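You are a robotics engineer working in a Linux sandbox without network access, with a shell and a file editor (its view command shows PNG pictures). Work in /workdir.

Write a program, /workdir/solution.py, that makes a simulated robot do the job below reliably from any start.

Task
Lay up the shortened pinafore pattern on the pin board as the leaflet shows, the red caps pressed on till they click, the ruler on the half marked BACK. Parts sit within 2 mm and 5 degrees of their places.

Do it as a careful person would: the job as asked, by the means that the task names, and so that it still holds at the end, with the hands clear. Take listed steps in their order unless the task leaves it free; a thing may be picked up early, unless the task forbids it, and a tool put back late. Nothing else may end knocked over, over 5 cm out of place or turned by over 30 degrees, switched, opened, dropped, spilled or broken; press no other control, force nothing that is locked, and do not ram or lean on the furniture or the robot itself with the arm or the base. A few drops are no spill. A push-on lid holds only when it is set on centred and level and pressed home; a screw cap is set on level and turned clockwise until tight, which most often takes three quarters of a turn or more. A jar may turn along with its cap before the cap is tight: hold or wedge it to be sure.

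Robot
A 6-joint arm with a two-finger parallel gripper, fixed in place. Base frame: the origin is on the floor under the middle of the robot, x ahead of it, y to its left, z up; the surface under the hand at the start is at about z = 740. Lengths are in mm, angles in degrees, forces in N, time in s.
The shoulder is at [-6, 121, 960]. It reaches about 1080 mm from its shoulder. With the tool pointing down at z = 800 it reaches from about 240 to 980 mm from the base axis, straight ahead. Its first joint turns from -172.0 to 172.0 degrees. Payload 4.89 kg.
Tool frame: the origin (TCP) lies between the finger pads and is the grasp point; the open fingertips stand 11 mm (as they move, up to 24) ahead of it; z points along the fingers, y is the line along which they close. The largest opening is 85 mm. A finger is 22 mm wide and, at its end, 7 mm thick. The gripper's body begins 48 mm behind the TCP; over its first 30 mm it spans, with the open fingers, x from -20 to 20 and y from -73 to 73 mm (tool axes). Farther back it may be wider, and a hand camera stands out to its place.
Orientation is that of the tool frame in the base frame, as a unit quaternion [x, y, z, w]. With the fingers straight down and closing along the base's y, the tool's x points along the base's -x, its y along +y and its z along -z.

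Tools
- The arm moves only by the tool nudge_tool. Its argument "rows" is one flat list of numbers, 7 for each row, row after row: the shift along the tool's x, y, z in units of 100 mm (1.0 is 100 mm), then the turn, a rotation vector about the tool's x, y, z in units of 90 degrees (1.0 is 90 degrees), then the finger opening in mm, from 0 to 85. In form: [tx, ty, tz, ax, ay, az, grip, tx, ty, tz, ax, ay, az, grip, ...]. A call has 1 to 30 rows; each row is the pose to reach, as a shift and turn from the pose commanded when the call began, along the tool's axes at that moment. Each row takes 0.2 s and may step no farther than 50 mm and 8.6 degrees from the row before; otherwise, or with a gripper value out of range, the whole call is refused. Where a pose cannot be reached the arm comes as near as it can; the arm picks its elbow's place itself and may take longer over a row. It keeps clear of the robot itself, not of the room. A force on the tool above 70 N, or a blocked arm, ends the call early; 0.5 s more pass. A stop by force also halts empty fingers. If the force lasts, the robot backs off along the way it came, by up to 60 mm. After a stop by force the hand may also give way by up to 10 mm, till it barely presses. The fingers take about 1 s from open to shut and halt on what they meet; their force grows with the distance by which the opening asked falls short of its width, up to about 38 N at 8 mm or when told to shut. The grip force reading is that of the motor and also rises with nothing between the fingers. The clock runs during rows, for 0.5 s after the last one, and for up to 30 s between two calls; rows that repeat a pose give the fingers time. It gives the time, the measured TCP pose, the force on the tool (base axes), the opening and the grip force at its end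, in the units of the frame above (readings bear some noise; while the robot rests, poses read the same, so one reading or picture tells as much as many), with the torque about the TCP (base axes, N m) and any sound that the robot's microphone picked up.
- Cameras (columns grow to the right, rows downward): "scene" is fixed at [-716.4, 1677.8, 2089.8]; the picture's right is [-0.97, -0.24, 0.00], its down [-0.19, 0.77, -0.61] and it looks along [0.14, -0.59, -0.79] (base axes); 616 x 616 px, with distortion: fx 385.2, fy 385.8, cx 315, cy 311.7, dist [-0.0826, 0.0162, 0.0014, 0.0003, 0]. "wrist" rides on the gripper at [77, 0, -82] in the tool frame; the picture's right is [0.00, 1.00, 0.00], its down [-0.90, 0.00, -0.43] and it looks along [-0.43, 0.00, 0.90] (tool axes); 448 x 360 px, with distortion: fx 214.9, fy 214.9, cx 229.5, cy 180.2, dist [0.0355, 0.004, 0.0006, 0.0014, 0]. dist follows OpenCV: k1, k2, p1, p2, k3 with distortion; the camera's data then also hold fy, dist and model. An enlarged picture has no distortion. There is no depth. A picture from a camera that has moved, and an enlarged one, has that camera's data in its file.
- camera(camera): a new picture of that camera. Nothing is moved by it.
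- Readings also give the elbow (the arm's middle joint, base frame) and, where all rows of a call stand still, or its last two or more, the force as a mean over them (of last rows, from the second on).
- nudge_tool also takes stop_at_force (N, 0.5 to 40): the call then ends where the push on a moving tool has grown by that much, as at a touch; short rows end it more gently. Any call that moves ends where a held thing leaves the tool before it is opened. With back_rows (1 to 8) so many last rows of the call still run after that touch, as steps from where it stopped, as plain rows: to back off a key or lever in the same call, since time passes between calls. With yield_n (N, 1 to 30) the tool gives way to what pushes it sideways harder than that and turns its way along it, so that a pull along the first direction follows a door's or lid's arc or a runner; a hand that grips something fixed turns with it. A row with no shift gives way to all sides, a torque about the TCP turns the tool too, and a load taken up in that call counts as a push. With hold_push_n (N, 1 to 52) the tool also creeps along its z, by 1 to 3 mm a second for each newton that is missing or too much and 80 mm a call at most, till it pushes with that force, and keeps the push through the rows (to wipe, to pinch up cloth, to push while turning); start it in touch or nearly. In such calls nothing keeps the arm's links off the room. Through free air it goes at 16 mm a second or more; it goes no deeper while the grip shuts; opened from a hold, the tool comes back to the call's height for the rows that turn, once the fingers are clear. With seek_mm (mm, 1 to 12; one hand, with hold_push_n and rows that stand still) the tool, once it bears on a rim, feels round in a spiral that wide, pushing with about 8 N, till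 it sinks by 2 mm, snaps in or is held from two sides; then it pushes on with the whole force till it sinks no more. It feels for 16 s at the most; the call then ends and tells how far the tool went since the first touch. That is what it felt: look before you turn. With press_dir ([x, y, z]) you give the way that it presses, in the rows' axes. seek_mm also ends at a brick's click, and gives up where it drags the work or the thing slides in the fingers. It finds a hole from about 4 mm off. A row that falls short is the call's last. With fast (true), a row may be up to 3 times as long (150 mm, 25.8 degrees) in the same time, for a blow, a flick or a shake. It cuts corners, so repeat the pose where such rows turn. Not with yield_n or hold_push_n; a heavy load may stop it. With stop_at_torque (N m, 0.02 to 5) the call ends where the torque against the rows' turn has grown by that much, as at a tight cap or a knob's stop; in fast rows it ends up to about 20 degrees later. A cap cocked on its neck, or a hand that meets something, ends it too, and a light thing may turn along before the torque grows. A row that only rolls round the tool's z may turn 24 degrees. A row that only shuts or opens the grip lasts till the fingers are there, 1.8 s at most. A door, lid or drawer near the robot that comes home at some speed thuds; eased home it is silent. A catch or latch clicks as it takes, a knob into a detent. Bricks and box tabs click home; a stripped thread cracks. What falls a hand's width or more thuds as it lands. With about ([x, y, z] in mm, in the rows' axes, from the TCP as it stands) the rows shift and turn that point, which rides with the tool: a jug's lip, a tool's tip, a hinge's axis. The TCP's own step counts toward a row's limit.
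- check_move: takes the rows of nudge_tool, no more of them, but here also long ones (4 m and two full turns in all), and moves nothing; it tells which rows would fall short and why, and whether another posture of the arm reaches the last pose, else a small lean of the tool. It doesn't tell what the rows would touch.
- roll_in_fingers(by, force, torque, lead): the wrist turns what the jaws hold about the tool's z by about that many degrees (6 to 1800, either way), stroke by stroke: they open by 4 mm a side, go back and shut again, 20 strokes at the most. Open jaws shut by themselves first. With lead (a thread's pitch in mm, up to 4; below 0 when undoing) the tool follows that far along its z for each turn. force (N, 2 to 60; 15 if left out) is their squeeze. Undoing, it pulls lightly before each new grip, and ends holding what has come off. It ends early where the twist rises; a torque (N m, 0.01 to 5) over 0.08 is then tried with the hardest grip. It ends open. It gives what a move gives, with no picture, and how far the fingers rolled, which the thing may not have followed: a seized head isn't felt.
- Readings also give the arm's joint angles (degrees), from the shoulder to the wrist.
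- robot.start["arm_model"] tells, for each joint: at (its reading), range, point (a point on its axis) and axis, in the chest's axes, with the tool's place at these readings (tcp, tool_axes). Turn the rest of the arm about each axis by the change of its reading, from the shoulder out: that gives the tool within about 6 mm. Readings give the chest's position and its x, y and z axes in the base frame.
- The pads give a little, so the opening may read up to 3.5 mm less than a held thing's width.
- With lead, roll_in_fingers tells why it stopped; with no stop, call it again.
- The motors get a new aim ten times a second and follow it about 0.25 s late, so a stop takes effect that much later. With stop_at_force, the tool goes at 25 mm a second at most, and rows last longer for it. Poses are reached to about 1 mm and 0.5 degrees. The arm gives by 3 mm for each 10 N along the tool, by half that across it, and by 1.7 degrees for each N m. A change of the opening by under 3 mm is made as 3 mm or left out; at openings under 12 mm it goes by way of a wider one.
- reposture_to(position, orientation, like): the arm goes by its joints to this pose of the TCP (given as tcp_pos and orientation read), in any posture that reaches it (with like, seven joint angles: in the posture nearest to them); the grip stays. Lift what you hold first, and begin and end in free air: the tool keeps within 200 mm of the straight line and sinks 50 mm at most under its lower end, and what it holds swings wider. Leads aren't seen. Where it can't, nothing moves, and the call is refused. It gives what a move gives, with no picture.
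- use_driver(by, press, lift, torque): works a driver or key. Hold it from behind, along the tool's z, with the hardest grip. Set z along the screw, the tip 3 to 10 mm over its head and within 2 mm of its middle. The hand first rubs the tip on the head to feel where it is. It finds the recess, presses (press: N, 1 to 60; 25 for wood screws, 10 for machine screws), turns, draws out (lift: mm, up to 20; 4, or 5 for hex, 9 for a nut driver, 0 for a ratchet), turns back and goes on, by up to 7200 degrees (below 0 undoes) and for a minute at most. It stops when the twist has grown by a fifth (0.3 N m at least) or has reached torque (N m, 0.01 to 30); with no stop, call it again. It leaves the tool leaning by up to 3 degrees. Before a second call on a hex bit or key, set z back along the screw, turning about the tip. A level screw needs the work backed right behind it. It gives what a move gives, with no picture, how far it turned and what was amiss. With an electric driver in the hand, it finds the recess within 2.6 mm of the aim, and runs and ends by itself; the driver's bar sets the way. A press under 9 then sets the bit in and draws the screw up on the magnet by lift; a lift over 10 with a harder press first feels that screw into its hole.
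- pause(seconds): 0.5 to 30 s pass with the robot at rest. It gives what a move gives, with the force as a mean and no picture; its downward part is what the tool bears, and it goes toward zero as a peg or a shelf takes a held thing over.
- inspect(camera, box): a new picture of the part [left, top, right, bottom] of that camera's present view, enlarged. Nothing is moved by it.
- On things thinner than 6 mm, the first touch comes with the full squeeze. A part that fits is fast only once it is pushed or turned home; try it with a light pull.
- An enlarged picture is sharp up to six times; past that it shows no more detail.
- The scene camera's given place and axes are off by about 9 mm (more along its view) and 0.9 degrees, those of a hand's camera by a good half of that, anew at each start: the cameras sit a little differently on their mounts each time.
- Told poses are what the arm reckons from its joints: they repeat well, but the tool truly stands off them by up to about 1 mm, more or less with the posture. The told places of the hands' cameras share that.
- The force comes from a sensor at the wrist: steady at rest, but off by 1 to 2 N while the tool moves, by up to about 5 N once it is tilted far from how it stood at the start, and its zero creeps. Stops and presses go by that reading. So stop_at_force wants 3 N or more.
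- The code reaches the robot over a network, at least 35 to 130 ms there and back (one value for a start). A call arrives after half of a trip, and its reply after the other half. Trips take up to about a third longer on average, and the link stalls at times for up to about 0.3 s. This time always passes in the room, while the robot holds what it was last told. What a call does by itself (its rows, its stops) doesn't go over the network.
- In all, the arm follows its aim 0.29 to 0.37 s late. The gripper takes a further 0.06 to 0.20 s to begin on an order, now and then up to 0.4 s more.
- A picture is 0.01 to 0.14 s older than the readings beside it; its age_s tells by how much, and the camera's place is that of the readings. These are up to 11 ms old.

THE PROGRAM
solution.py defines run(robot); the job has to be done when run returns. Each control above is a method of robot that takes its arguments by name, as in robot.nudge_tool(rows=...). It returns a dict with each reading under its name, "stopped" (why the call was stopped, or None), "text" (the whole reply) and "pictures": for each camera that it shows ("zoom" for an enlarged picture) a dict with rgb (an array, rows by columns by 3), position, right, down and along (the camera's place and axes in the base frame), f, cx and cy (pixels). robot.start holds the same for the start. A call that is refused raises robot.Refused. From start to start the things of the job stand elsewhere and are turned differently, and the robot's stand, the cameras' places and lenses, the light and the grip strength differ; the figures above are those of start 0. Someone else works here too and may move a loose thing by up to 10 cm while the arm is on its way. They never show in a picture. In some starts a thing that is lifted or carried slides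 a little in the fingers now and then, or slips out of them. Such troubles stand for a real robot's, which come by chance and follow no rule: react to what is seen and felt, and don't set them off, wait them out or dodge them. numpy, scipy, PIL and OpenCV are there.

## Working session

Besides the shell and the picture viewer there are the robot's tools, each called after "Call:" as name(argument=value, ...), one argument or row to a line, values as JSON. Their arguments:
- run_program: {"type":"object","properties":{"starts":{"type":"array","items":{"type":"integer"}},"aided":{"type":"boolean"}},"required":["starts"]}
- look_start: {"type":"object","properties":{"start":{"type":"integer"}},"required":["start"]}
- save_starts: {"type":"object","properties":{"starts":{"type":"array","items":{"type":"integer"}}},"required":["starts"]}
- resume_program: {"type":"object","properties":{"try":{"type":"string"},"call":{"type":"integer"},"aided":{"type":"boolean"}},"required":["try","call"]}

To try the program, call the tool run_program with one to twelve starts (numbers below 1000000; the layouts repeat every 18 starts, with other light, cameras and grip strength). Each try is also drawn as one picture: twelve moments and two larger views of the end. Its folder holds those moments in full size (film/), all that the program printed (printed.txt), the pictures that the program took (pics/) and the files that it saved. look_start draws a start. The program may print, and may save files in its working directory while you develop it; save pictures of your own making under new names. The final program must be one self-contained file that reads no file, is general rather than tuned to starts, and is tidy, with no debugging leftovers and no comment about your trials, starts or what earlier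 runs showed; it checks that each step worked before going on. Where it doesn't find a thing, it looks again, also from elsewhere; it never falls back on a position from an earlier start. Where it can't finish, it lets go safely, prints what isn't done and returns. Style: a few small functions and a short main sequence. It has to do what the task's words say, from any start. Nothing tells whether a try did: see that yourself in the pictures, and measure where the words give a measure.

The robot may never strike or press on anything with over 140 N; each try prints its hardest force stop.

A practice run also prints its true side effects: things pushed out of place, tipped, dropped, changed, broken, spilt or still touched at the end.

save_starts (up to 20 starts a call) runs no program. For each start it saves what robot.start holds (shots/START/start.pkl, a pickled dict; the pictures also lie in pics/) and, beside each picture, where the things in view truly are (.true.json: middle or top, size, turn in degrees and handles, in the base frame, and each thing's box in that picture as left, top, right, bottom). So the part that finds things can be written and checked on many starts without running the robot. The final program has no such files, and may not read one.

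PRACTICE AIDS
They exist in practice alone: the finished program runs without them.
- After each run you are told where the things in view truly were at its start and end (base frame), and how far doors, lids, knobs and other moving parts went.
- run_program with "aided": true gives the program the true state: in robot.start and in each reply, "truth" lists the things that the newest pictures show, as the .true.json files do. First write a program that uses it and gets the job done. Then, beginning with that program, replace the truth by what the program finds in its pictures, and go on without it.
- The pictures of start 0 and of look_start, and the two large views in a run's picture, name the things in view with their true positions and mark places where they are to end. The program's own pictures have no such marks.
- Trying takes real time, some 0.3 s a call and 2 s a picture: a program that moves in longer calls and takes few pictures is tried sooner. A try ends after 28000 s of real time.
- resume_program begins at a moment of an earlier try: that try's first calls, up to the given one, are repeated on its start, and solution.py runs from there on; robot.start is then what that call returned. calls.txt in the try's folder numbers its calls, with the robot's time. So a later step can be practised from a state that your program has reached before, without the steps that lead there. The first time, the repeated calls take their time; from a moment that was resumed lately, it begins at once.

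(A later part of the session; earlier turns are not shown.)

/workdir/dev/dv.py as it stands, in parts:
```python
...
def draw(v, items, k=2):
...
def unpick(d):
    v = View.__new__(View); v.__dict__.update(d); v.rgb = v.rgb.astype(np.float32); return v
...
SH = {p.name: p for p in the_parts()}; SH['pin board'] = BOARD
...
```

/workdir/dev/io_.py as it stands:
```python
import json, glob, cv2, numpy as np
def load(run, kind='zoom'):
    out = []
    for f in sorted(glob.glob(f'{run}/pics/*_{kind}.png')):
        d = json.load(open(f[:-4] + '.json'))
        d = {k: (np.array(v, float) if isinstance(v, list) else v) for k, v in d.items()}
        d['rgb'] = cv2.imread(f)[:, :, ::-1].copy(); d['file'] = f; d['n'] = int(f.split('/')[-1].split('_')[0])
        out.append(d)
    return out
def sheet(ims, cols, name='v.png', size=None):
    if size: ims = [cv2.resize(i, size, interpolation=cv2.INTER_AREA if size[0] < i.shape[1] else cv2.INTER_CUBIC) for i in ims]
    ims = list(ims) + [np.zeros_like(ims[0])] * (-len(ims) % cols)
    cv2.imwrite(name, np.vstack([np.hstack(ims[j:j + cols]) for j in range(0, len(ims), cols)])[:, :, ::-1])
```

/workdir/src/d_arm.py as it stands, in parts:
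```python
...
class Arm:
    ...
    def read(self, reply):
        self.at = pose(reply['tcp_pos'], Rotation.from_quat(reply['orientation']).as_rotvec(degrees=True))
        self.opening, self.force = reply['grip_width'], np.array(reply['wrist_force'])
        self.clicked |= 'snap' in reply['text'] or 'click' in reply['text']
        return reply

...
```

Call:
run_program(
  starts=[19,34,23,25,26,32,18,21,29,31,33,35],
  aided=true,
)

```text
start 19: the program ran to its end; ended at 1388 s after 910 calls; force stops 0; side effects: none; picture: runs/021_start19/film.png
truly, at the start (base frame, mm): pin board middle [695.0, 310.0, 767.0], turned -90.0 degrees; back bodice template middle [761.0, 78.0, 760.0], turned -94.0 degrees; back skirt template middle [462.0, -124.0, 751.0], turned 135.0 degrees; back side strip middle [753.0, 4.0, 760.0], turned -112.0 degrees; joining bar middle [527.0, 70.0, 753.0], turned 160.0 degrees; front bodice template middle [761.0, 542.0, 760.0], turned -86.0 degrees; front skirt template middle [541.0, 552.0, 760.0], turned -2.0 degrees; front side strip middle [765.0, 686.0, 760.0], turned 22.0 degrees; joining bar middle [610.0, 722.0, 750.0], turned -134.0 degrees; seam ruler middle [755.0, -58.0, 760.0], turned -90.0 degrees; press cap middle [620.0, -99.0, 748.0], turned -173.0 degrees; press cap middle [512.0, 11.0, 749.0], turned 113.0 degrees; press cap middle [605.0, 670.0, 758.0], turned 20.0 degrees; press cap middle [670.0, 725.0, 749.0], turned -14.0 degrees; pattern work board middle [685.0, 310.0, 744.0], turned -90.0 degrees
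truly, at the end (base frame, mm): pin board middle [695.0, 310.0, 767.0], turned -90.0 degrees; back bodice template middle [744.0, 269.0, 774.0], turned -90.0 degrees; back skirt template middle [634.0, 249.0, 774.0], turned -90.0 degrees; back side strip middle [683.0, 208.0, 774.0], turned -90.0 degrees; joining bar middle [677.0, 330.0, 770.0], turned 90.0 degrees; front bodice template middle [744.0, 350.0, 774.0], turned -90.0 degrees; front skirt template middle [635.0, 370.0, 774.0], turned -90.0 degrees; front side strip middle [683.0, 411.0, 774.0], turned -90.0 degrees; joining bar middle [678.0, 289.0, 770.0], turned -90.0 degrees; seam ruler middle [675.0, 231.0, 777.0], turned -68.0 degrees; press cap middle [659.0, 330.0, 783.0], turned 91.0 degrees; press cap middle [659.0, 290.0, 783.0], turned 127.0 degrees; press cap middle [695.0, 330.0, 783.0], turned -7.0 degrees; press cap middle [695.0, 290.0, 783.0], turned -69.0 degrees; pattern work board middle [685.0, 310.0, 744.0], turned -90.0 degrees; pattern leaflet middle [965.0, 310.0, 873.0], turned -90.0 degrees
Trying again: the back bodice is no longer where it was.
Trying again: no grasp of the front skirt cap fits its place.
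The pattern is laid up.

start 34: the program ran to its end; ended at 1584 s after 1058 calls; force stops 0; side effects: none; picture: runs/021_start34/film.png
truly, at the start (base frame, mm): pin board middle [645.0, 410.0, 767.0], turned -90.0 degrees; back bodice template middle [711.0, 178.0, 760.0], turned -94.0 degrees; back skirt template middle [553.0, 163.0, 760.0], turned -87.0 degrees; back side strip middle [703.0, 104.0, 760.0], turned -112.0 degrees; joining bar middle [525.0, -76.0, 744.0], turned -75.0 degrees; front bodice template middle [711.0, 642.0, 760.0], turned -86.0 degrees; front skirt template middle [553.0, 657.0, 760.0], turned -93.0 degrees; front side strip middle [703.0, 715.0, 760.0], turned -68.0 degrees; joining bar middle [325.0, 698.0, 744.0], turned -172.0 degrees; seam ruler middle [705.0, 42.0, 760.0], turned -90.0 degrees; press cap middle [336.0, 201.0, 749.0], turned -21.0 degrees; press cap middle [448.0, 45.0, 749.0], turned -17.0 degrees; press cap middle [482.0, 701.0, 758.0], turned -142.0 degrees; press cap middle [638.0, 819.0, 749.0], turned -94.0 degrees
truly, at the end (base frame, mm): pin board middle [645.0, 410.0, 767.0], turned -90.0 degrees; back bodice template middle [694.0, 369.0, 774.0], turned -90.0 degrees; back skirt template middle [585.0, 349.0, 774.0], turned -90.0 degrees; back side strip middle [633.0, 309.0, 774.0], turned -90.0 degrees; joining bar middle [627.0, 429.0, 770.0], turned -90.0 degrees; front bodice template middle [694.0, 451.0, 774.0], turned -90.0 degrees; front skirt template middle [585.0, 470.0, 774.0], turned -90.0 degrees; front side strip middle [632.0, 511.0, 774.0], turned -90.0 degrees; joining bar middle [627.0, 390.0, 770.0], turned -90.0 degrees; seam ruler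 middle [626.0, 331.0, 777.0], turned -68.0 degrees; press cap middle [645.0, 430.0, 783.0], turned -35.0 degrees; press cap middle [609.0, 430.0, 783.0], turned 96.0 degrees; press cap middle [645.0, 390.0, 783.0], turned -157.0 degrees; press cap middle [609.0, 390.0, 783.0], turned 158.0 degrees; pattern work board middle [635.0, 410.0, 744.0], turned -90.0 degrees; pattern leaflet middle [915.0, 410.0, 873.0], turned -90.0 degrees
truly, parts that move: brown carton left bottom flap turns from 90 (shut) to 0 (open) degrees: 0 at the start, 0 to 0 on the way, 0 at the end; brown carton back bottom flap turns from 90 (shut) to 0 (open) degrees: 0 at the start, 0 to 0 on the way, 0 at the end; brown carton front bottom flap turns from 90 (shut) to 0 (open) degrees: 0 at the start, 0 to 0 on the way, 0 at the end
Trying again: the hand was stopped on its way.
Trying again: the back side strip is no longer where it was.
Trying again: no grasp of the front skirt cap fits its place.
Trying again: no grasp of the front skirt cap fits its place.
The pattern is laid up.

start 23: the program ran to its end; ended at 1221 s after 810 calls; force stops 0; side effects: none; picture: runs/021_start23/film.png
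truly, at the start (base frame, mm): pin board middle [745.0, 310.0, 767.0], turned -90.0 degrees; back bodice template middle [811.0, 78.0, 760.0], turned -94.0 degrees; back skirt template middle [481.0, 85.0, 751.0], turned -87.0 degrees; back side strip middle [803.0, 4.0, 760.0], turned -112.0 degrees; joining bar middle [660.0, 48.0, 753.0], turned -172.0 degrees; front bodice template middle [811.0, 542.0, 760.0], turned -86.0 degrees; front skirt template middle [653.0, 557.0, 760.0], turned -93.0 degrees; front side strip middle [851.0, 690.0, 760.0], turned 127.0 degrees; joining bar middle [570.0, 721.0, 749.0], turned -97.0 degrees; seam ruler middle [805.0, -58.0, 760.0], turned -90.0 degrees; press cap middle [628.0, -104.0, 748.0], turned 179.0 degrees
truly, at the end (base frame, mm): pin board middle [745.0, 310.0, 767.0], turned -90.0 degrees; back bodice template middle [793.0, 269.0, 774.0], turned -90.0 degrees; back skirt template middle [684.0, 248.0, 774.0], turned -90.0 degrees; back side strip middle [733.0, 208.0, 774.0], turned -90.0 degrees; joining bar middle [727.0, 330.0, 770.0], turned -90.0 degrees; front bodice template middle [793.0, 351.0, 774.0], turned -90.0 degrees; front skirt template middle [685.0, 371.0, 774.0], turned -90.0 degrees; front side strip middle [733.0, 412.0, 774.0], turned -90.0 degrees; joining bar middle [728.0, 290.0, 770.0], turned -90.0 degrees; seam ruler middle [726.0, 231.0, 777.0], turned -68.0 degrees; press cap middle [745.0, 290.0, 783.0], turned -43.0 degrees; press cap middle [709.0, 330.0, 783.0], turned 41.0 degrees; press cap middle [745.0, 330.0, 783.0], turned -11.0 degrees; press cap middle [709.0, 290.0, 784.0], turned -136.0 degrees; pattern work board middle [735.0, 310.0, 744.0], turned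 -90.0 degrees; pattern leaflet middle [1008.0, 316.0, 873.0], turned -90.0 degrees
truly, parts that move: brown carton left bottom flap turns from 90 (shut) to 0 (open) degrees: 0 at the start, 0 to 0 on the way, 0 at the end; brown carton front bottom flap turns from 90 (shut) to 0 (open) degrees: 0 at the start, 0 to 0 on the way, 0 at the end; brown carton back bottom flap turns from 90 (shut) to 0 (open) degrees: 0 at the start, 0 to 0 on the way, 0 at the end
Trying again: the back skirt is no longer where it was.
The pattern is laid up.

start 25: the program ran to its end; ended at 1196 s after 808 calls; force stops 0; side effects: none; picture: runs/021_start25/film.png
truly, at the start (base frame, mm): pin board middle [695.0, 310.0, 767.0], turned -90.0 degrees; back bodice template middle [761.0, 78.0, 760.0], turned -94.0 degrees; back skirt template middle [582.0, -184.0, 751.0], turned 171.0 degrees; back side strip middle [753.0, 4.0, 760.0], turned -112.0 degrees; joining bar middle [464.0, -38.0, 744.0], turned 24.0 degrees; front bodice template middle [761.0, 542.0, 760.0], turned -86.0 degrees; front skirt template middle [504.0, 695.0, 757.0], turned -64.0 degrees; front side strip middle [753.0, 615.0, 760.0], turned -68.0 degrees; joining bar middle [451.0, 535.0, 744.0], turned 21.0 degrees; seam ruler middle [755.0, -58.0, 760.0], turned -90.0 degrees; press cap middle [594.0, -23.0, 758.0], turned 100.0 degrees; press cap middle [570.0, 96.0, 758.0], turned 127.0 degrees; press cap middle [514.0, 599.0, 749.0], turned -105.0 degrees; press cap middle [658.0, 720.0, 748.0], turned 0.0 degrees
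truly, at the end (base frame, mm): pin board middle [695.0, 310.0, 767.0], turned -90.0 degrees; back bodice template middle [744.0, 269.0, 774.0], turned -90.0 degrees; back skirt template middle [635.0, 249.0, 774.0], turned -90.0 degrees; back side strip middle [683.0, 209.0, 774.0], turned -90.0 degrees; joining bar middle [678.0, 290.0, 770.0], turned 90.0 degrees; front bodice template middle [743.0, 351.0, 774.0], turned -90.0 degrees; front skirt template middle [635.0, 370.0, 774.0], turned -90.0 degrees; front side strip middle [683.0, 412.0, 774.0], turned -90.0 degrees; joining bar middle [678.0, 329.0, 770.0], turned -90.0 degrees; seam ruler middle [676.0, 231.0, 777.0], turned -68.0 degrees; press cap middle [659.0, 330.0, 783.0], turned 133.0 degrees; press cap middle [659.0, 290.0, 783.0], turned 144.0 degrees; press cap middle [695.0, 330.0, 783.0], turned -139.0 degrees; press cap middle [695.0, 290.0, 783.0], turned -49.0 degrees; pattern work board middle [685.0, 310.0, 744.0], turned -90.0 degrees; pattern leaflet middle [965.0, 310.0, 873.0], turned -90.0 degrees
truly, parts that move: brown carton left top flap turns from 90 (shut) to 0 (open) degrees: 0 at the start, 0 to 0 on the way, 0 at the end; brown carton back top flap turns from 90 (shut) to 0 (open) degrees: 0 at the start, 0 to 0 on the way, 0 at the end; brown carton left bottom flap turns from 90 (shut) to 0 (open) degrees: 0 at the start, 0 to 0 on the way, 0 at the end; brown carton front bottom flap turns from 90 (shut) to 0 (open) degrees: 0 at the start, 0 to 0 on the way, 0 at the end
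Trying again: the front skirt cap is no longer where it was.
Trying again: there is no way to take the back bodice cap.
Trying again: there is no way to take the back bodice cap.
Trying again: there is no way to take the back bodice cap.
Trying again: there is no way to take the back bodice cap.
Trying again: there is no way to take the back bodice cap.
The pattern is laid up.

start 26: the program ran to its end; ended at 999 s after 709 calls; force stops 0; side effects: none; picture: runs/021_start26/film.png
truly, at the start (base frame, mm): pin board middle [645.0, 310.0, 767.0], turned -90.0 degrees; back bodice template middle [711.0, 78.0, 760.0], turned -94.0 degrees; back skirt template middle [429.0, 68.0, 756.0], turned -43.0 degrees; back side strip middle [703.0, 4.0, 760.0], turned -112.0 degrees; joining bar middle [381.0, -41.0, 744.0], turned -91.0 degrees; front bodice template middle [711.0, 542.0, 760.0], turned -86.0 degrees; front skirt template middle [553.0, 557.0, 760.0], turned -93.0 degrees; front side strip middle [696.0, 694.0, 760.0], turned -26.0 degrees; joining bar middle [405.0, 698.0, 744.0], turned -170.0 degrees; seam ruler middle [740.0, -105.0, 755.0], turned -87.0 degrees; press cap middle [464.0, -47.0, 748.0], turned -87.0 degrees; press cap middle [383.0, -108.0, 749.0], turned 4.0 degrees; press cap middle [485.0, 757.0, 749.0], turned 95.0 degrees; press cap middle [573.0, 656.0, 758.0], turned 56.0 degrees; pattern work board middle [635.0, 310.0, 744.0], turned -90.0 degrees
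truly, at the end (base frame, mm): pin board middle [645.0, 310.0, 767.0], turned -90.0 degrees; back bodice template middle [694.0, 269.0, 774.0], turned -90.0 degrees; back skirt template middle [584.0, 250.0, 774.0], turned -90.0 degrees; back side strip middle [634.0, 208.0, 774.0], turned -90.0 degrees; joining bar middle [628.0, 330.0, 770.0], turned -90.0 degrees; front bodice template middle [693.0, 351.0, 774.0], turned -90.0 degrees; front skirt template middle [585.0, 371.0, 774.0], turned -90.0 degrees; front side strip middle [633.0, 412.0, 774.0], turned -90.0 degrees; joining bar middle [628.0, 289.0, 770.0], turned -90.0 degrees; seam ruler middle [626.0, 231.0, 777.0], turned -68.0 degrees; press cap middle [609.0, 330.0, 783.0], turned -94.0 degrees; press cap middle [645.0, 330.0, 783.0], turned 37.0 degrees; press cap middle [645.0, 290.0, 783.0], turned 51.0 degrees; press cap middle [609.0, 290.0, 783.0], turned 31.0 degrees; pattern work board middle [635.0, 310.0, 744.0], turned -90.0 degrees; pattern leaflet middle [915.0, 310.0, 873.0], turned -90.0 degrees
truly, parts that move: brown carton left bottom flap turns from 90 (shut) to 0 (open) degrees: 0 at the start, 0 to 0 on the way, 0 at the end; brown carton back bottom flap turns from 90 (shut) to 0 (open) degrees: 0 at the start, 0 to 0 on the way, 0 at the end
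Trying again: the back bodice is no longer where it was.
The pattern is laid up.

start 32: the program ran to its end; ended at 1107 s after 765 calls; force stops 0; side effects: none; picture: runs/021_start32/film.png
truly, at the start (base frame, mm): pin board middle [631.0, 313.0, 767.0], turned -92.0 degrees; back bodice template middle [687.0, 78.0, 760.0], turned -96.0 degrees; back skirt template middle [366.0, 76.0, 751.0], turned -89.0 degrees; back side strip middle [677.0, 5.0, 760.0], turned -114.0 degrees; joining bar middle [485.0, -65.0, 753.0], turned -143.0 degrees; front bodice template middle [706.0, 542.0, 760.0], turned -88.0 degrees; front skirt template middle [453.0, 551.0, 757.0], turned -90.0 degrees; front side strip middle [695.0, 703.0, 760.0], turned 18.0 degrees; joining bar middle [346.0, 598.0, 744.0], turned -32.0 degrees; seam ruler middle [676.0, -58.0, 760.0], turned -92.0 degrees; press cap middle [563.0, -177.0, 749.0], turned -166.0 degrees; press cap middle [447.0, -132.0, 749.0], turned 133.0 degrees
truly, at the end (base frame, mm): pin board middle [631.0, 312.0, 767.0], turned -92.0 degrees; back bodice template middle [678.0, 270.0, 774.0], turned -93.0 degrees; back skirt template middle [568.0, 255.0, 774.0], turned -92.0 degrees; back side strip middle [615.0, 211.0, 774.0], turned -92.0 degrees; joining bar middle [615.0, 333.0, 770.0], turned -92.0 degrees; front bodice template middle [681.0, 351.0, 774.0], turned -92.0 degrees; front skirt template middle [574.0, 375.0, 774.0], turned -92.0 degrees; front side strip middle [623.0, 414.0, 774.0], turned -92.0 degrees; joining bar middle [613.0, 294.0, 770.0], turned 88.0 degrees; seam ruler middle [609.0, 234.0, 777.0], turned -70.0 degrees; press cap middle [630.0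, 293.0, 783.0], turned -120.0 degrees; press cap middle [632.0, 332.0, 783.0], turned -172.0 degrees; press cap middle [596.0, 334.0, 783.0], turned 88.0 degrees; press cap middle [594.0, 294.0, 783.0], turned 151.0 degrees; pattern work board middle [621.0, 313.0, 744.0], turned -92.0 degrees; pattern leaflet middle [915.0, 310.0, 873.0], turned -90.0 degrees
Trying again: the front bodice is no longer where it was.
The pattern is laid up.

start 18: the program ran to its end; ended at 919 s after 591 calls; force stops 0; side effects: none; picture: runs/021_start18/film.png
truly, at the start (base frame, mm): pin board middle [613.0, 175.0, 767.0], turned -4.0 degrees; back bodice template middle [711.0, -22.0, 760.0], turned -94.0 degrees; back skirt template middle [425.0, -125.0, 756.0], turned 178.0 degrees; back side strip middle [703.0, -95.0, 760.0], turned -112.0 degrees; joining bar middle [386.0, 4.0, 744.0], turned -52.0 degrees; front bodice template middle [711.0, 443.0, 760.0], turned -86.0 degrees; front skirt template middle [492.0, 491.0, 760.0], turned 90.0 degrees; front side strip middle [766.0, 593.0, 760.0], turned 152.0 degrees; joining bar middle [384.0, 637.0, 744.0], turned -170.0 degrees; seam ruler middle [608.0, -202.0, 755.0], turned -90.0 degrees; press cap middle [515.0, -4.0, 758.0], turned -113.0 degrees; press cap middle [566.0, -53.0, 758.0], turned -173.0 degrees; pattern work board middle [635.0, 210.0, 744.0], turned -90.0 degrees; pattern leaflet middle [912.0, 232.0, 873.0], turned -90.0 degrees
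truly, at the end (base frame, mm): pin board middle [613.0, 175.0, 767.0], turned -4.0 degrees; back bodice template middle [658.0, 220.0, 774.0], turned -4.0 degrees; back skirt template middle [670.0, 110.0, 774.0], turned -4.0 degrees; back side strip middle [713.0, 156.0, 774.0], turned -4.0 degrees; joining bar middle [632.0, 155.0, 770.0], turned -4.0 degrees; front bodice template middle [576.0, 227.0, 774.0], turned -4.0 degrees; front skirt template middle [547.0, 120.0, 774.0], turned -4.0 degrees; front side strip middle [512.0, 171.0, 774.0], turned -4.0 degrees; joining bar middle [591.0, 158.0, 770.0], turned 176.0 degrees; seam ruler middle [691.0, 150.0, 777.0], turned 18.0 degrees; press cap middle [593.0, 177.0, 783.0], turned -82.0 degrees; press cap middle [633.0, 174.0, 784.0], turned -145.0 degrees; press cap middle [630.0, 138.0, 783.0], turned -110.0 degrees; pattern work board middle [635.0, 210.0, 744.0], turned -90.0 degrees; pattern leaflet middle [912.0, 232.0, 873.0], turned -90.0 degrees
The pattern is laid up.

start 21: the program ran to its end; ended at 909 s after 629 calls; force stops 0; side effects: none; picture: runs/021_start21/film.png
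truly, at the start (base frame, mm): pin board middle [695.0, 210.0, 767.0], turned -90.0 degrees; back bodice template middle [761.0, -22.0, 760.0], turned -94.0 degrees; back skirt template middle [579.0, -25.0, 760.0], turned 96.0 degrees; back side strip middle [753.0, -96.0, 760.0], turned -112.0 degrees; joining bar middle [421.0, -181.0, 744.0], turned -156.0 degrees; front bodice template middle [761.0, 442.0, 760.0], turned -86.0 degrees; front skirt template middle [501.0, 466.0, 757.0], turned -88.0 degrees; front side strip middle [821.0, 592.0, 760.0], turned 171.0 degrees; joining bar middle [523.0, 567.0, 753.0], turned -72.0 degrees; seam ruler middle [755.0, -158.0, 760.0], turned -90.0 degrees; press cap middle [584.0, -235.0, 749.0], turned -62.0 degrees; press cap middle [384.0, 0.0, 749.0], turned 174.0 degrees
truly, at the end (base frame, mm): pin board middle [695.0, 210.0, 767.0], turned -90.0 degrees; back bodice template middle [744.0, 168.0, 774.0], turned -90.0 degrees; back skirt template middle [635.0, 148.0, 774.0], turned -90.0 degrees; back side strip middle [683.0, 108.0, 774.0], turned -90.0 degrees; joining bar middle [677.0, 230.0, 770.0], turned -90.0 degrees; front bodice template middle [744.0, 251.0, 774.0], turned -90.0 degrees; front skirt template middle [634.0, 271.0, 774.0], turned -90.0 degrees; front side strip middle [683.0, 311.0, 774.0], turned -90.0 degrees; joining bar middle [677.0, 189.0, 770.0], turned -90.0 degrees; seam ruler middle [676.0, 131.0, 777.0], turned -68.0 degrees; press cap middle [695.0, 230.0, 783.0], turned -5.0 degrees; press cap middle [659.0, 190.0, 783.0], turned -174.0 degrees; press cap middle [659.0, 230.0, 783.0], turned 20.0 degrees; press cap middle [695.0, 190.0, 783.0], turned 53.0 degrees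; pattern work board middle [685.0, 210.0, 744.0], turned -90.0 degrees; pattern leaflet middle [967.0, 170.0, 873.0], turned -90.0 degrees
The pattern is laid up.

start 29: the program ran to its end; ended at 1035 s after 693 calls; force stops 0; side effects: none; picture: runs/021_start29/film.png
truly, at the start (base frame, mm): pin board middle [645.0, 410.0, 767.0], turned -90.0 degrees; back bodice template middle [711.0, 178.0, 760.0], turned -94.0 degrees; back skirt template middle [553.0, 163.0, 760.0], turned -87.0 degrees; back side strip middle [703.0, 104.0, 760.0], turned -112.0 degrees; joining bar middle [420.0, 158.0, 744.0], turned 102.0 degrees; front bodice template middle [711.0, 642.0, 760.0], turned -86.0 degrees; front skirt template middle [520.0, 680.0, 760.0], turned -93.0 degrees; front side strip middle [781.0, 781.0, 760.0], turned -149.0 degrees; joining bar middle [406.0, 839.0, 744.0], turned 37.0 degrees; seam ruler middle [705.0, 42.0, 760.0], turned -90.0 degrees; press cap middle [558.0, -84.0, 749.0], turned -147.0 degrees; press cap middle [359.0, 169.0, 749.0], turned 81.0 degrees; press cap middle [392.0, 665.0, 749.0], turned -102.0 degrees; press cap middle [590.0, 758.0, 758.0], turned 70.0 degrees
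truly, at the end (base frame, mm): pin board middle [645.0, 410.0, 767.0], turned -90.0 degrees; back bodice template middle [694.0, 369.0, 774.0], turned -90.0 degrees; back skirt template middle [584.0, 349.0, 774.0], turned -90.0 degrees; back side strip middle [633.0, 308.0, 774.0], turned -90.0 degrees; joining bar middle [626.0, 430.0, 770.0], turned 90.0 degrees; front bodice template middle [694.0, 451.0, 774.0], turned -90.0 degrees; front skirt template middle [585.0, 471.0, 774.0], turned -90.0 degrees; front side strip middle [633.0, 511.0, 774.0], turned -90.0 degrees; joining bar middle [627.0, 389.0, 770.0], turned 90.0 degrees; seam ruler middle [626.0, 331.0, 777.0], turned -68.0 degrees; press cap middle [645.0, 390.0, 783.0], turned -99.0 degrees; press cap middle [645.0, 430.0, 783.0], turned 106.0 degrees; press cap middle [609.0, 430.0, 783.0], turned -120.0 degrees; press cap middle [609.0, 390.0, 783.0], turned 31.0 degrees; pattern work board middle [635.0, 410.0, 744.0], turned -90.0 degrees; pattern leaflet middle [909.0, 416.0, 873.0], turned -90.0 degrees
truly, parts that move: brown carton back bottom flap turns from 90 (shut) to 0 (open) degrees: 0 at the start, 0 to 0 on the way, 0 at the end; brown carton left bottom flap turns from 90 (shut) to 0 (open) degrees: 0 at the start, 0 to 0 on the way, 0 at the end; brown carton front bottom flap turns from 90 (shut) to 0 (open) degrees: 0 at the start, 0 to 0 on the way, 0 at the end
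Trying again: the front joining bar is no longer where it was.
The pattern is laid up.

start 31: the program ran to its end; ended at 1591 s after 1168 calls; force stops 0; side effects: none; picture: runs/021_start31/film.png
truly, at the start (base frame, mm): pin board middle [645.0, 260.0, 767.0], turned -90.0 degrees; back bodice template middle [711.0, 28.0, 760.0], turned -94.0 degrees; back skirt template middle [439.0, 42.0, 756.0], turned 90.0 degrees; back side strip middle [703.0, -45.0, 760.0], turned -112.0 degrees; joining bar middle [477.0, -120.0, 753.0], turned -112.0 degrees; front bodice template middle [711.0, 493.0, 760.0], turned -86.0 degrees; front skirt template middle [552.0, 507.0, 760.0], turned -93.0 degrees; front side strip middle [725.0, 623.0, 760.0], turned 63.0 degrees; joining bar middle [469.0, 631.0, 751.0], turned 32.0 degrees; seam ruler middle [617.0, -154.0, 751.0], turned 89.0 degrees; press cap middle [318.0, 27.0, 749.0], turned 18.0 degrees; press cap middle [546.0, 19.0, 758.0], turned 82.0 degrees
truly, at the end (base frame, mm): pin board middle [645.0, 260.0, 767.0], turned -90.0 degrees; back bodice template middle [694.0, 219.0, 774.0], turned -90.0 degrees; back skirt template middle [585.0, 199.0, 774.0], turned -90.0 degrees; back side strip middle [633.0, 159.0, 774.0], turned -90.0 degrees; front bodice template middle [694.0, 301.0, 774.0], turned -90.0 degrees; front skirt template middle [585.0, 321.0, 774.0], turned -90.0 degrees; front side strip middle [633.0, 361.0, 774.0], turned -90.0 degrees; joining bar middle [627.0, 240.0, 770.0], turned -90.0 degrees; seam ruler middle [617.0, -154.0, 751.0], turned 89.0 degrees
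Trying again: the camera cannot get near enough.
Trying again: the camera cannot get near enough.
Trying again: the camera cannot get near enough.
Trying again: the camera cannot get near enough.
Trying again: the camera cannot get near enough.
Trying again: the camera cannot get near enough.
Trying again: the camera cannot get near enough.
Trying again: the camera cannot get near enough.
Trying again: the camera cannot get near enough.
Trying again: the camera cannot get near enough.
Trying again: the camera cannot get near enough.
Stopped: the back skirt cap could not be laid up. Not done: back skirt cap, seam ruler

start 33: the program ran to its end; ended at 3867 s after 2987 calls; force stops 0; side effects: none; picture: runs/021_start33/film.png
truly, at the start (base frame, mm): pin board middle [645.0, 310.0, 767.0], turned -90.0 degrees; back bodice template middle [711.0, 78.0, 760.0], turned -94.0 degrees; back skirt template middle [469.0, 78.0, 760.0], turned -161.0 degrees; back side strip middle [703.0, 4.0, 760.0], turned -112.0 degrees; joining bar middle [560.0, -148.0, 744.0], turned 14.0 degrees; front bodice template middle [711.0, 542.0, 760.0], turned -86.0 degrees; front skirt template middle [553.0, 557.0, 760.0], turned -93.0 degrees; front side strip middle [745.0, 680.0, 760.0], turned -136.0 degrees; joining bar middle [415.0, 521.0, 744.0], turned 92.0 degrees; seam ruler middle [705.0, -58.0, 760.0], turned -90.0 degrees
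truly, at the end (base frame, mm): pin board middle [645.0, 310.0, 767.0], turned -90.0 degrees; back bodice template middle [693.0, 269.0, 774.0], turned -90.0 degrees; back skirt template middle [585.0, 249.0, 774.0], turned -90.0 degrees; back side strip middle [633.0, 208.0, 774.0], turned -90.0 degrees; joining bar middle [626.0, 329.0, 770.0], turned 90.0 degrees; front bodice template middle [693.0, 351.0, 774.0], turned -90.0 degrees; front skirt template middle [585.0, 370.0, 774.0], turned -90.0 degrees; front side strip middle [633.0, 411.0, 774.0], turned -90.0 degrees; joining bar middle [627.0, 290.0, 770.0], turned 90.0 degrees; seam ruler middle [705.0, -58.0, 760.0], turned -90.0 degrees; press cap middle [645.0, 290.0, 783.0], turned -142.0 degrees; press cap middle [645.0, 330.0, 783.0], turned -27.0 degrees; press cap middle [609.0, 330.0, 783.0], turned 34.0 degrees; pattern work board middle [635.0, 310.0, 744.0], turned -90.0 degrees; pattern leaflet middle [914.0, 309.0, 873.0], turned -90.0 degrees
Trying again: the back bodice cap was not found.
Trying again: the back bodice cap was not found.
Trying again: the back bodice cap was not found.
Trying again: the back bodice cap was not found.
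Trying again: the back bodice cap was not found.
Trying again: the back bodice cap was not found.
Trying again: the back bodice cap was not found.
Trying again: the back bodice cap was not found.
Trying again: the back skirt cap was not found.
Trying again: the back skirt cap was not found.
Trying again: the back skirt cap was not found.
Trying again: the back skirt cap is no longer where it was.
Trying again: the back skirt cap was not found.
Trying again: the back skirt cap was not found.
Trying again: the back skirt cap was not found.
Trying again: the back skirt cap was not found.
Trying again: the back skirt cap was not found.
Trying again: the back skirt cap was not found.
Stopped: the back skirt cap could not be laid up. Not done: back skirt cap, seam ruler

start 35: the program ran to its end; ended at 847 s after 581 calls; force stops 0; side effects: none; picture: runs/021_start35/film.png
truly, at the start (base frame, mm): pin board middle [645.0, 360.0, 767.0], turned -90.0 degrees; back bodice template middle [711.0, 128.0, 760.0], turned -94.0 degrees; back skirt template middle [393.0, 104.0, 751.0], turned 178.0 degrees; back side strip middle [703.0, 54.0, 760.0], turned -112.0 degrees; joining bar middle [429.0, -42.0, 744.0], turned 11.0 degrees; front bodice template middle [711.0, 592.0, 760.0], turned -86.0 degrees; front skirt template middle [424.0, 576.0, 755.0], turned 70.0 degrees; front side strip middle [736.0, 702.0, 760.0], turned -91.0 degrees; joining bar middle [529.0, 639.0, 753.0], turned 160.0 degrees; seam ruler middle [705.0, -8.0, 760.0], turned -90.0 degrees; press cap middle [512.0, -82.0, 749.0], turned -133.0 degrees; press cap middle [573.0, 149.0, 758.0], turned -131.0 degrees; press cap middle [635.0, 699.0, 758.0], turned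 -13.0 degrees; pattern work board middle [635.0, 360.0, 744.0], turned -90.0 degrees
truly, at the end (base frame, mm): pin board middle [645.0, 360.0, 767.0], turned -90.0 degrees; back bodice template middle [694.0, 318.0, 774.0], turned -90.0 degrees; back skirt template middle [584.0, 299.0, 774.0], turned -90.0 degrees; back side strip middle [633.0, 259.0, 774.0], turned -90.0 degrees; joining bar middle [628.0, 380.0, 770.0], turned 90.0 degrees; front bodice template middle [694.0, 401.0, 774.0], turned -90.0 degrees; front skirt template middle [584.0, 420.0, 774.0], turned -90.0 degrees; front side strip middle [633.0, 461.0, 774.0], turned -90.0 degrees; joining bar middle [627.0, 339.0, 770.0], turned -90.0 degrees; seam ruler middle [625.0, 281.0, 777.0], turned -68.0 degrees; press cap middle [609.0, 380.0, 783.0], turned -81.0 degrees; press cap middle [645.0, 340.0, 783.0], turned -111.0 degrees; press cap middle [645.0, 380.0, 783.0], turned 77.0 degrees; press cap middle [609.0, 340.0, 783.0], turned -42.0 degrees; pattern work board middle [635.0, 360.0, 744.0], turned -90.0 degrees; pattern leaflet middle [914.0, 287.0, 873.0], turned -90.0 degrees
The pattern is laid up.
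```

```bash
cd /workdir
for s in 19 34; do echo == $s; grep -E 'cap|TROUBLE|set_down|grip |survey' runs/021_start$s/trace.txt | grep -v 'in place' | cut -c1-170 | sed -n '1,75p'; done
```

```text
== 19
[75] survey [('back bodice', [757.0, 91.0]), ('front bodice', [757.0, 527.0]), ('back side strip', [755.0, 1.0]), ('bar', [527.0, 69.0]), ('back skirt', [475.0, -127.0]),
[89]    grip 7 -> 14.3 F [-0.1  0.1 -0.1]
[103]    grip 27 -> 27.3 F [-0.2  0.   0. ]
[124] TROUBLE in pick the back bodice is no longer where it was
[189] survey [('back bodice', [683.0, 115.0]), ('back side strip', [755.0, 1.0]), ('bar', [527.0, 69.0]), ('front skirt', [551.0, 545.0]), ('back skirt', [475.0, -127.0])
[202]    grip 7 -> 14.7 F [-0.2  0.3  0.2]
[216]    grip 27 -> 27.6 F [-0.4  0.1  0.1]
[237]    grip 7 -> 14.7 F [-0.3  0.3  0. ]
[257]    grip 27 -> 27.3 F [-0.6 -0.2  0. ]
[279]    grip 7 -> 14.7 F [-0.2 -0.4  0.1]
[291]    grip 27 -> 27.3 F [-0.6 -0.1  0. ]
[312]    grip 7 -> 14.7 F [-0.2  0.   0.4]
[325]    grip 27 -> 27.3 F [-1.1  0.  -0.4]
[346]    grip 7 -> 14.7 F [-0.3  0.  -0.1]
[365]    grip 27 -> 27.3 F [-0.2  0.1 -0.6]
[386]    grip 10 -> 17.8 F [-0.2 -0.3  0. ]
[399]    grip 30 -> 30.4 F [-0.3 -0.4 -0.2]
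[420]    grip 48 -> 56.0 F [-0.6 -0.1 -0.1]
[458]    grip 68 -> 67.9 F [ 0.  -0.4  0.1]
[466] == front bodice cap
[472]    fit#54 front bodice cap views [115, 116] share 0.54 at [515.31   0.55 756.14] tilt 81.7 vs start [  1.41 -10.41   7.05 -64.87  61.76  74.09]
[478]    fit#55 front bodice cap views [117, 118] share 1.00 at [605.13 670.54 749.87] tilt 0.2 vs start [ 0.31  0.   -2.35  0.06 -0.21 -7.86]
[478]   pick front bodice cap at [605.1 670.5 749.9] tilt 0 lean 0 w 16.0/28.0 tooltilt 0 j6 1 st 756 -> [695. 331. 775.]
[486]    grip 8.0 -> 15.7 F [-0.4 -0.3  0.4]
[492]    fit#56 front bodice cap views [120] share 1.00 at [696.28 331.15 808.98] tilt 2.2 vs start [ 0.44  0.78 -0.19  0.39 -1.86  0.  ]
[499]    grip 28.0 -> 27.6 F [-0.4 -0.1 -0.1]
[507]    fit#59 front bodice cap views [122, 123] share 0.96 at [695.66 330.26 775.97] tilt 0.6 vs start [0.31 0.22 1.11 0.61 0.42 1.15]
[512] == front skirt cap
[519]    fit#60 front skirt cap views [124, 125] share 0.79 at [ 620.67 -105.94  747.69] tilt 91.1 vs start [  0.9   -7.91   4.38 -73.04  65.59  64.99]
[522]   pick front skirt cap at [ 620.6 -106.   747.8] tilt 90 lean 90 w 16.0/28.0 tooltilt 0 j6 65 st 457 -> [623. -23. 758.]
[531]    grip 8.0 -> 15.7 F [-0.2 -0.4 -0.2]
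[532]   set_down [623. -23. 758.] tilt 90
[537]    grip 28.0 -> 27.6 F [ 0.2 -0.3 -0.2]
[545]    fit#61 front skirt cap views [128, 129] share 0.85 at [608.34 -18.05 757.55] tilt 87.2 vs start [ -9.05   2.89   9.43   5.15  87.72 -20.64]
[548]   pick front skirt cap at [625.1 -23.1 755.5] tilt 90 lean 90 w 16.0/28.0 tooltilt 0 j6 0 st 444 -> [623.  69. 758.]
[556]    grip 8.0 -> 16.1 F [-0.3 -0.4 -0.2]
[557]   set_down [623.  69. 758.] tilt 90
[562]    grip 28.0 -> 28.0 F [ 0.  -0.2 -0.7]
[570]    fit#62 front skirt cap views [132, 133] share 0.88 at [605.45  70.51 756.8 ] tilt 86.2 vs start [ -9.85   0.69  10.99 -19.82  84.65 -22.65]
[573]   pick front skirt cap at [605.2  70.5 756.1] tilt 90 lean 90 w 16.0/28.0 tooltilt 0 j6 -6 st 446 -> [606. -18. 758.]
[580]    grip 8.0 -> 16.1 F [-0.3  0.  -0.2]
[581]   set_down [606. -18. 758.] tilt 90
[586]    grip 28.0 -> 27.6 F [-0.1 -0.2 -0.2]
[594]    fit#63 front skirt cap views [136, 137] share 0.88 at [605.76 -17.58 756.7 ] tilt 84.4 vs start [ -8.6    2.28   6.98  12.22  83.69 -11.72]
[597]   pick front skirt cap at [622.3 -22.3 756.4] tilt 90 lean 90 w 16.0/28.0 tooltilt 0 j6 -1 st 442 -> [623.  69. 758.]
[605]    grip 8.0 -> 16.1 F [ 0.  -0.2 -0.3]
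[606]   set_down [623.  69. 758.] tilt 90
[611]    grip 28.0 -> 27.6 F [-0.1  0.2 -0.6]
[619]    fit#64 front skirt cap views [140, 141] share 0.89 at [606.    70.77 757.16] tilt 85.3 vs start [-9.9   0.42 10.3   1.55 85.27  1.85]
[622]   pick front skirt cap at [605.8  71.1 756.4] tilt 90 lean 90 w 16.0/28.0 tooltilt 0 j6 -6 st 447 -> [606. -18. 758.]
[629]    grip 8.0 -> 16.1 F [-0.2 -0.1 -0.1]
[630]   set_down [606. -18. 758.] tilt 90
[635]    grip 28.0 -> 27.6 F [-0.3 -0.1 -0.4]
[636] TROUBLE in fetch no grasp of the front skirt cap fits its place
[650]    fit#67 front skirt cap views [146, 147] share 0.24 at [657.69 332.27 773.73] tilt 0.6 vs start [-1.62 -1.78 -0.57  0.38 -0.46  0.36]
[656]    fit#68 front skirt cap views [148, 149] share 0.90 at [605.67 -17.47 756.4 ] tilt 84.4 vs start [ -8.54   2.47   7.17   3.3   85.04 -21.87]
[659]   pick front skirt cap at [622.3 -22.1 755.9] tilt 90 lean 90 w 17.5/29.5 tooltilt 0 j6 90 st 441 -> [615.  78. 758.]
[666]    grip 9.5 -> 17.5 F [-0.3  0.  -0.4]
[667]   set_down [615.  78. 758.] tilt 90
[672]    grip 29.5 -> 30.1 F [-0.1 -0.1 -0.2]
[680]    fit#69 front skirt cap views [152, 153] share 0.88 at [615.04  59.91 756.95] tilt 86.9 vs start [  2.87  -8.62   4.62 -65.88  68.88  72.91]
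[683]   pick front skirt cap at [615.  59. 757.] tilt 90 lean 60 w 16.0/28.0 tooltilt 30 j6 98 st 476 -> [615. -23. 752.]
[691]    grip 8.0 -> 16.1 F [-0.7 -0.4 -0.8]
[692]   set_down [615. -23. 752.] tilt 16
[697]    grip 28.0 -> 28.0 F [1.1 0.4 0.4]
[705]    fit#70 front skirt cap views [156, 157] share 1.00 at [615.19 -23.81 749.67] tilt 0.4 vs start [ -0.59   0.21  -1.33  -0.07  -0.41 -12.1 ]
[705]   pick front skirt cap at [615.1 -23.8 749.7] tilt 0 lean 0 w 16.0/28.0 tooltilt 0 j6 -1 st 443 -> [659. 331. 774.]
[712]    grip 8.0 -> 15.7 F [ 0.1 -0.1  0. ]
[720]    fit#71 front skirt cap views [159] share 1.00 at [659.16 332.12 807.75] tilt 1.9 vs start [ 0.32  0.88 -0.22  0.31 -1.94  0.31]
[726]    fit#73 front skirt cap views [161] share 1.00 at [659.97 330.65 808.7 ] tilt 0.7 vs start [ 0.26  0.26 -0.04 -0.04 -0.37  0.98]
[734]    grip 28.0 -> 28.0 F [ 0.1 -0.1 -0.3]
[742]    fit#76 front skirt cap views [163, 164] share 0.88 at [659.55 330.27 776.08] tilt 0.7 vs start [ 0.23  0.45  1.13  0.72  0.45 -1.32]
[747] == back bodice cap
[754]    fit#77 back bodice cap views [165, 166] share 0.99 at [669.95 725.62 740.3 ] tilt 1.2 vs start [ 0.4  -0.24 -3.39  0.93 -0.72  3.45]
[754]   pick back bodice cap at [669.8 725.5 740.3] tilt 0 lean 10 w 16.0/28.0 tooltilt 10 j6 -44 st 802 -> [695. 290. 775.]
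== 34
[75] survey [('back skirt', [545.0, 174.0]), ('front skirt', [543.0, 646.0]), ('bar', [323.0, 700.0]), ('bar', [525.0, -76.0]), ('front side strip', [703.0, 718.0]), ('ba
[88]    grip 7 -> 14.8 F [0.2 0.1 0.8]
[102]    grip 27 -> 27.2 F [1.1 0.7 1.2]
[125]    grip 7 -> 14.8 F [0.3 0.2 0.5]
[140]    grip 27 -> 27.6 F [0.4 0.3 0.4]
[163]    grip 7 -> 14.8 F [ 0.2 -0.2  0.6]
[180]    grip 27 -> 27.6 F [0.1 0.2 0.6]
[201]    grip 7 -> 14.8 F [-0.1  0.3  0.9]
[204] TROUBLE in go the hand was stopped on its way
[205]    grip 7 -> 6.8 F [ 0.3 -0.5  0.1]
[268] survey [('bar', [527.0, -76.0]), ('bar', [323.0, 700.0]), ('front side strip', [703.0, 718.0]), ('back side strip', [705.0, 102.0]), ('back skirt', [563.0, 264.0]),
[281]    grip 7 -> 14.4 F [0.3 0.  0.8]
[294]    grip 27 -> 26.8 F [0.1 0.1 0.3]
[317]    grip 7 -> 14.8 F [0.4 0.2 0.9]
[338]    grip 27 -> 26.8 F [0.4 0.1 0.7]
[358] TROUBLE in pick the back side strip is no longer where it was
[423] survey [('back side strip', [627.0, 164.0]), ('bar', [525.0, -76.0]), ('bar', [323.0, 700.0]), ('seam ruler', [705.0, 44.0]), ('cap', [337.0, 203.0]), ('cap', [452.
[437]    grip 7 -> 14.8 F [ 0.2 -0.4  1.4]
[453]    grip 27 -> 27.2 F [ 0.  -0.1  0.5]
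[474]    grip 10 -> 18.0 F [-0.1  0.2  0.8]
[488]    grip 30 -> 30.0 F [ 0.3 -0.1  0.7]
[511]    grip 48 -> 56.0 F [-0.4 -0.2  1. ]
[525]    grip 68 -> 67.7 F [ 0.1 -0.3  0.5]
[533] == front bodice cap
[539]    fit#52 front bodice cap views [133, 134] share 0.97 at [335.41 202.07 740.32] tilt 0.4 vs start [  0.07  -0.27  -5.27   0.07   0.36 -12.48]
[539]   pick front bodice cap at [335.5 202.1 740.3] tilt 0 lean 10 w 16.0/28.0 tooltilt 10 j6 -13 st 272 -> [644. 431. 775.]
[546]    grip 8.0 -> 15.9 F [-0.4  0.4  0.3]
[554]    fit#53 front bodice cap views [136] share 1.00 at [645.5  431.11 809.76] tilt 0.8 vs start [ 0.93 -0.2   0.02 -0.22  0.23 -0.07]
[560]    grip 28.0 -> 28.1 F [-0.6  0.6  0.3]
[568]    fit#56 front bodice cap views [138, 139] share 1.00 at [643.85 430.99 776.03] tilt 0.4 vs start [-0.04 -0.24  1.09  0.52  0.03  0.98]
[574] == front skirt cap
[581]    fit#57 front skirt cap views [140, 141] share 1.00 at [448.17  45.87 742.44] tilt 0.4 vs start [-0.01 -0.82 -6.4  -0.21 -0.34 -6.88]
[581]   pick front skirt cap at [448.1  45.9 759.9] tilt 180 lean 145 w 16.0/28.0 tooltilt 35 j6 4 st 438 -> [555.  80. 762.]
[590]    grip 8.0 -> 15.9 F [-1.4  1.5  0.1]
[591]   set_down [555.  80. 762.] tilt 106
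[596]    grip 28.0 -> 28.1 F [ 2.2 -1.4  1.3]
[604]    fit#58 front skirt cap views [143, 144] share 0.90 at [552.71  81.09 756.6 ] tilt 83.8 vs start [-9.24 -0.14  7.83  0.31 83.84  0.63]
[607]   pick front skirt cap at [569.8  81.2 756.9] tilt 90 lean 60 w 16.0/28.0 tooltilt 30 j6 -8 st 267 -> [633. 137. 752.]
[614]    grip 8.0 -> 14.8 F [ 1.6 -1.3  1.3]
[615]   set_down [633. 137. 752.] tilt 16
[620]    grip 28.0 -> 27.6 F [0.3 1.1 1. ]
[628]    fit#59 front skirt cap views [147, 148] share 0.99 at [635.45 137.21 751.69] tilt 0.3 vs start [ 0.14 -0.31 -1.96 -0.31 -0.05  0.77]
[628]   pick front skirt cap at [635.4 137.3 769.2] tilt 180 lean 145 w 16.0/28.0 tooltilt 35 j6 3 st 649 -> [555. 140. 762.]
[635]    grip 8.0 -> 14.8 F [-1.7  1.5  0.6]
[636]   set_down [555. 140. 762.] tilt 106
[641]    grip 28.0 -> 28.1 F [ 0.9 -1.1  1.6]
[649]    fit#60 front skirt cap views [150, 151] share 0.92 at [552.45 138.57 756.42] tilt 85.7 vs start [-8.63 -0.22  7.18 13.55 85.05 16.7 ]
[652]   pick front skirt cap at [569.5 139.1 756.3] tilt 90 lean 90 w 16.0/28.0 tooltilt 0 j6 -1 st 406 -> [642. 140. 758.]
[659]    grip 8.0 -> 15.6 F [-0.1  0.2  1.1]
[660]   set_down [642. 140. 758.] tilt 90
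[665]    grip 28.0 -> 27.6 F [-0.1 -0.5  1.1]
[673]    fit#61 front skirt cap views [154, 155] share 0.90 at [624.61 138.75 757.43] tilt 86.8 vs start [-8.66 -0.14  7.6  -4.5  86.76 -6.12]
[676]   pick front skirt cap at [624.5 138.6 756.1] tilt 90 lean 90 w 16.0/28.0 tooltilt 0 j6 1 st 478 -> [554. 140. 758.]
[683]    grip 8.0 -> 15.6 F [-0.2  0.1  0.5]
[684]   set_down [554. 140. 758.] tilt 90
[689]    grip 28.0 -> 27.6 F [0.4 0.2 0.9]
[690] TROUBLE in fetch no grasp of the front skirt cap fits its place
[704]    fit#64 front skirt cap views [160, 161] share 0.19 at [608.98 432.64 776.87] tilt 0.5 vs start [-1.66  0.86  2.04  0.29 -0.39 -0.32]
[710]    fit#65 front skirt cap views [162, 163] share 0.89 at [553.2  139.29 757.18] tilt 85.6 vs start [-8.88  0.18  7.75  3.77 85.56  3.29]
[713]   pick front skirt cap at [570.4 139.2 756.8] tilt 90 lean 60 w 16.0/28.0 tooltilt 30 j6 1 st 286 -> [633. 137. 752.]
[720]    grip 8.0 -> 14.8 F [ 1.3 -1.5  1.5]
[721]   set_down [633. 137. 752.] tilt 16
[726]    grip 28.0 -> 27.6 F [0.9 0.8 1.3]
[734]    fit#66 front skirt cap views [166, 167] share 1.00 at [632.44 136.61 751.86] tilt 0.3 vs start [ 0.12 -0.4  -2.31 -0.33 -0.04  1.59]
[734]   pick front skirt cap at [632.4 136.7 769.4] tilt 180 lean 145 w 16.0/28.0 tooltilt 35 j6 -5 st 651 -> [555. 140. 762.]
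[743]    grip 8.0 -> 14.8 F [-1.7  0.8 -0.4]
[744]   set_down [555. 140. 762.] tilt 106
[749]    grip 28.0 -> 27.6 F [ 1.5 -1.6  1.4]
[757]    fit#67 front skirt cap views [169, 170] share 0.89 at [552.57 140.03 756.91] tilt 85.9 vs start [-8.82 -0.15  7.36  2.93 85.87  4.56]
[760]   pick front skirt cap at [569.6 140.4 756.5] tilt 90 lean 65 w 16.0/22.0 tooltilt 25 j6 -0 st 300 -> [636. 140. 752.]
[769]    grip 8.0 -> 15.6 F [ 1.4 -0.9  1.3]
[770]   set_down [636. 140. 752.] tilt 16
[775]    grip 22.0 -> 22.4 F [-2.3  1.5  0.1]
[783]    fit#68 front skirt cap views [173, 174] share 1.00 at [637.92 139.72 751.77] tilt 0.3 vs start [ 0.14 -0.35 -2.31 -0.32 -0.05 -1.58]
[783]   pick front skirt cap at [637.9 139.8 769.3] tilt 180 lean 145 w 16.0/28.0 tooltilt 35 j6 5 st 650 -> [555. 140. 762.]
```

```bash
cd /workdir && cat > /tmp/a.py <<'E'
exec(open('/workdir/dev/dv.py').read())
ims=[]
for run, fi in (('021_start19',61),('021_start19',62),('021_start34',58),('021_start34',61)):
    d = pickle.load(open(f'/workdir/runs/{run}/trace.pkl','rb'))
    n, vs, at, th = d['fits'][fi]
    ims += [draw(unpick(d['views'][k]), [(SH[n], at)], 1) for k in (vs[0],vs[1],vs[1]+1)]
sheet(ims, 3, 'v.png', (448,358))
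E
python3 /tmp/a.py
```

```text
(no output)
```

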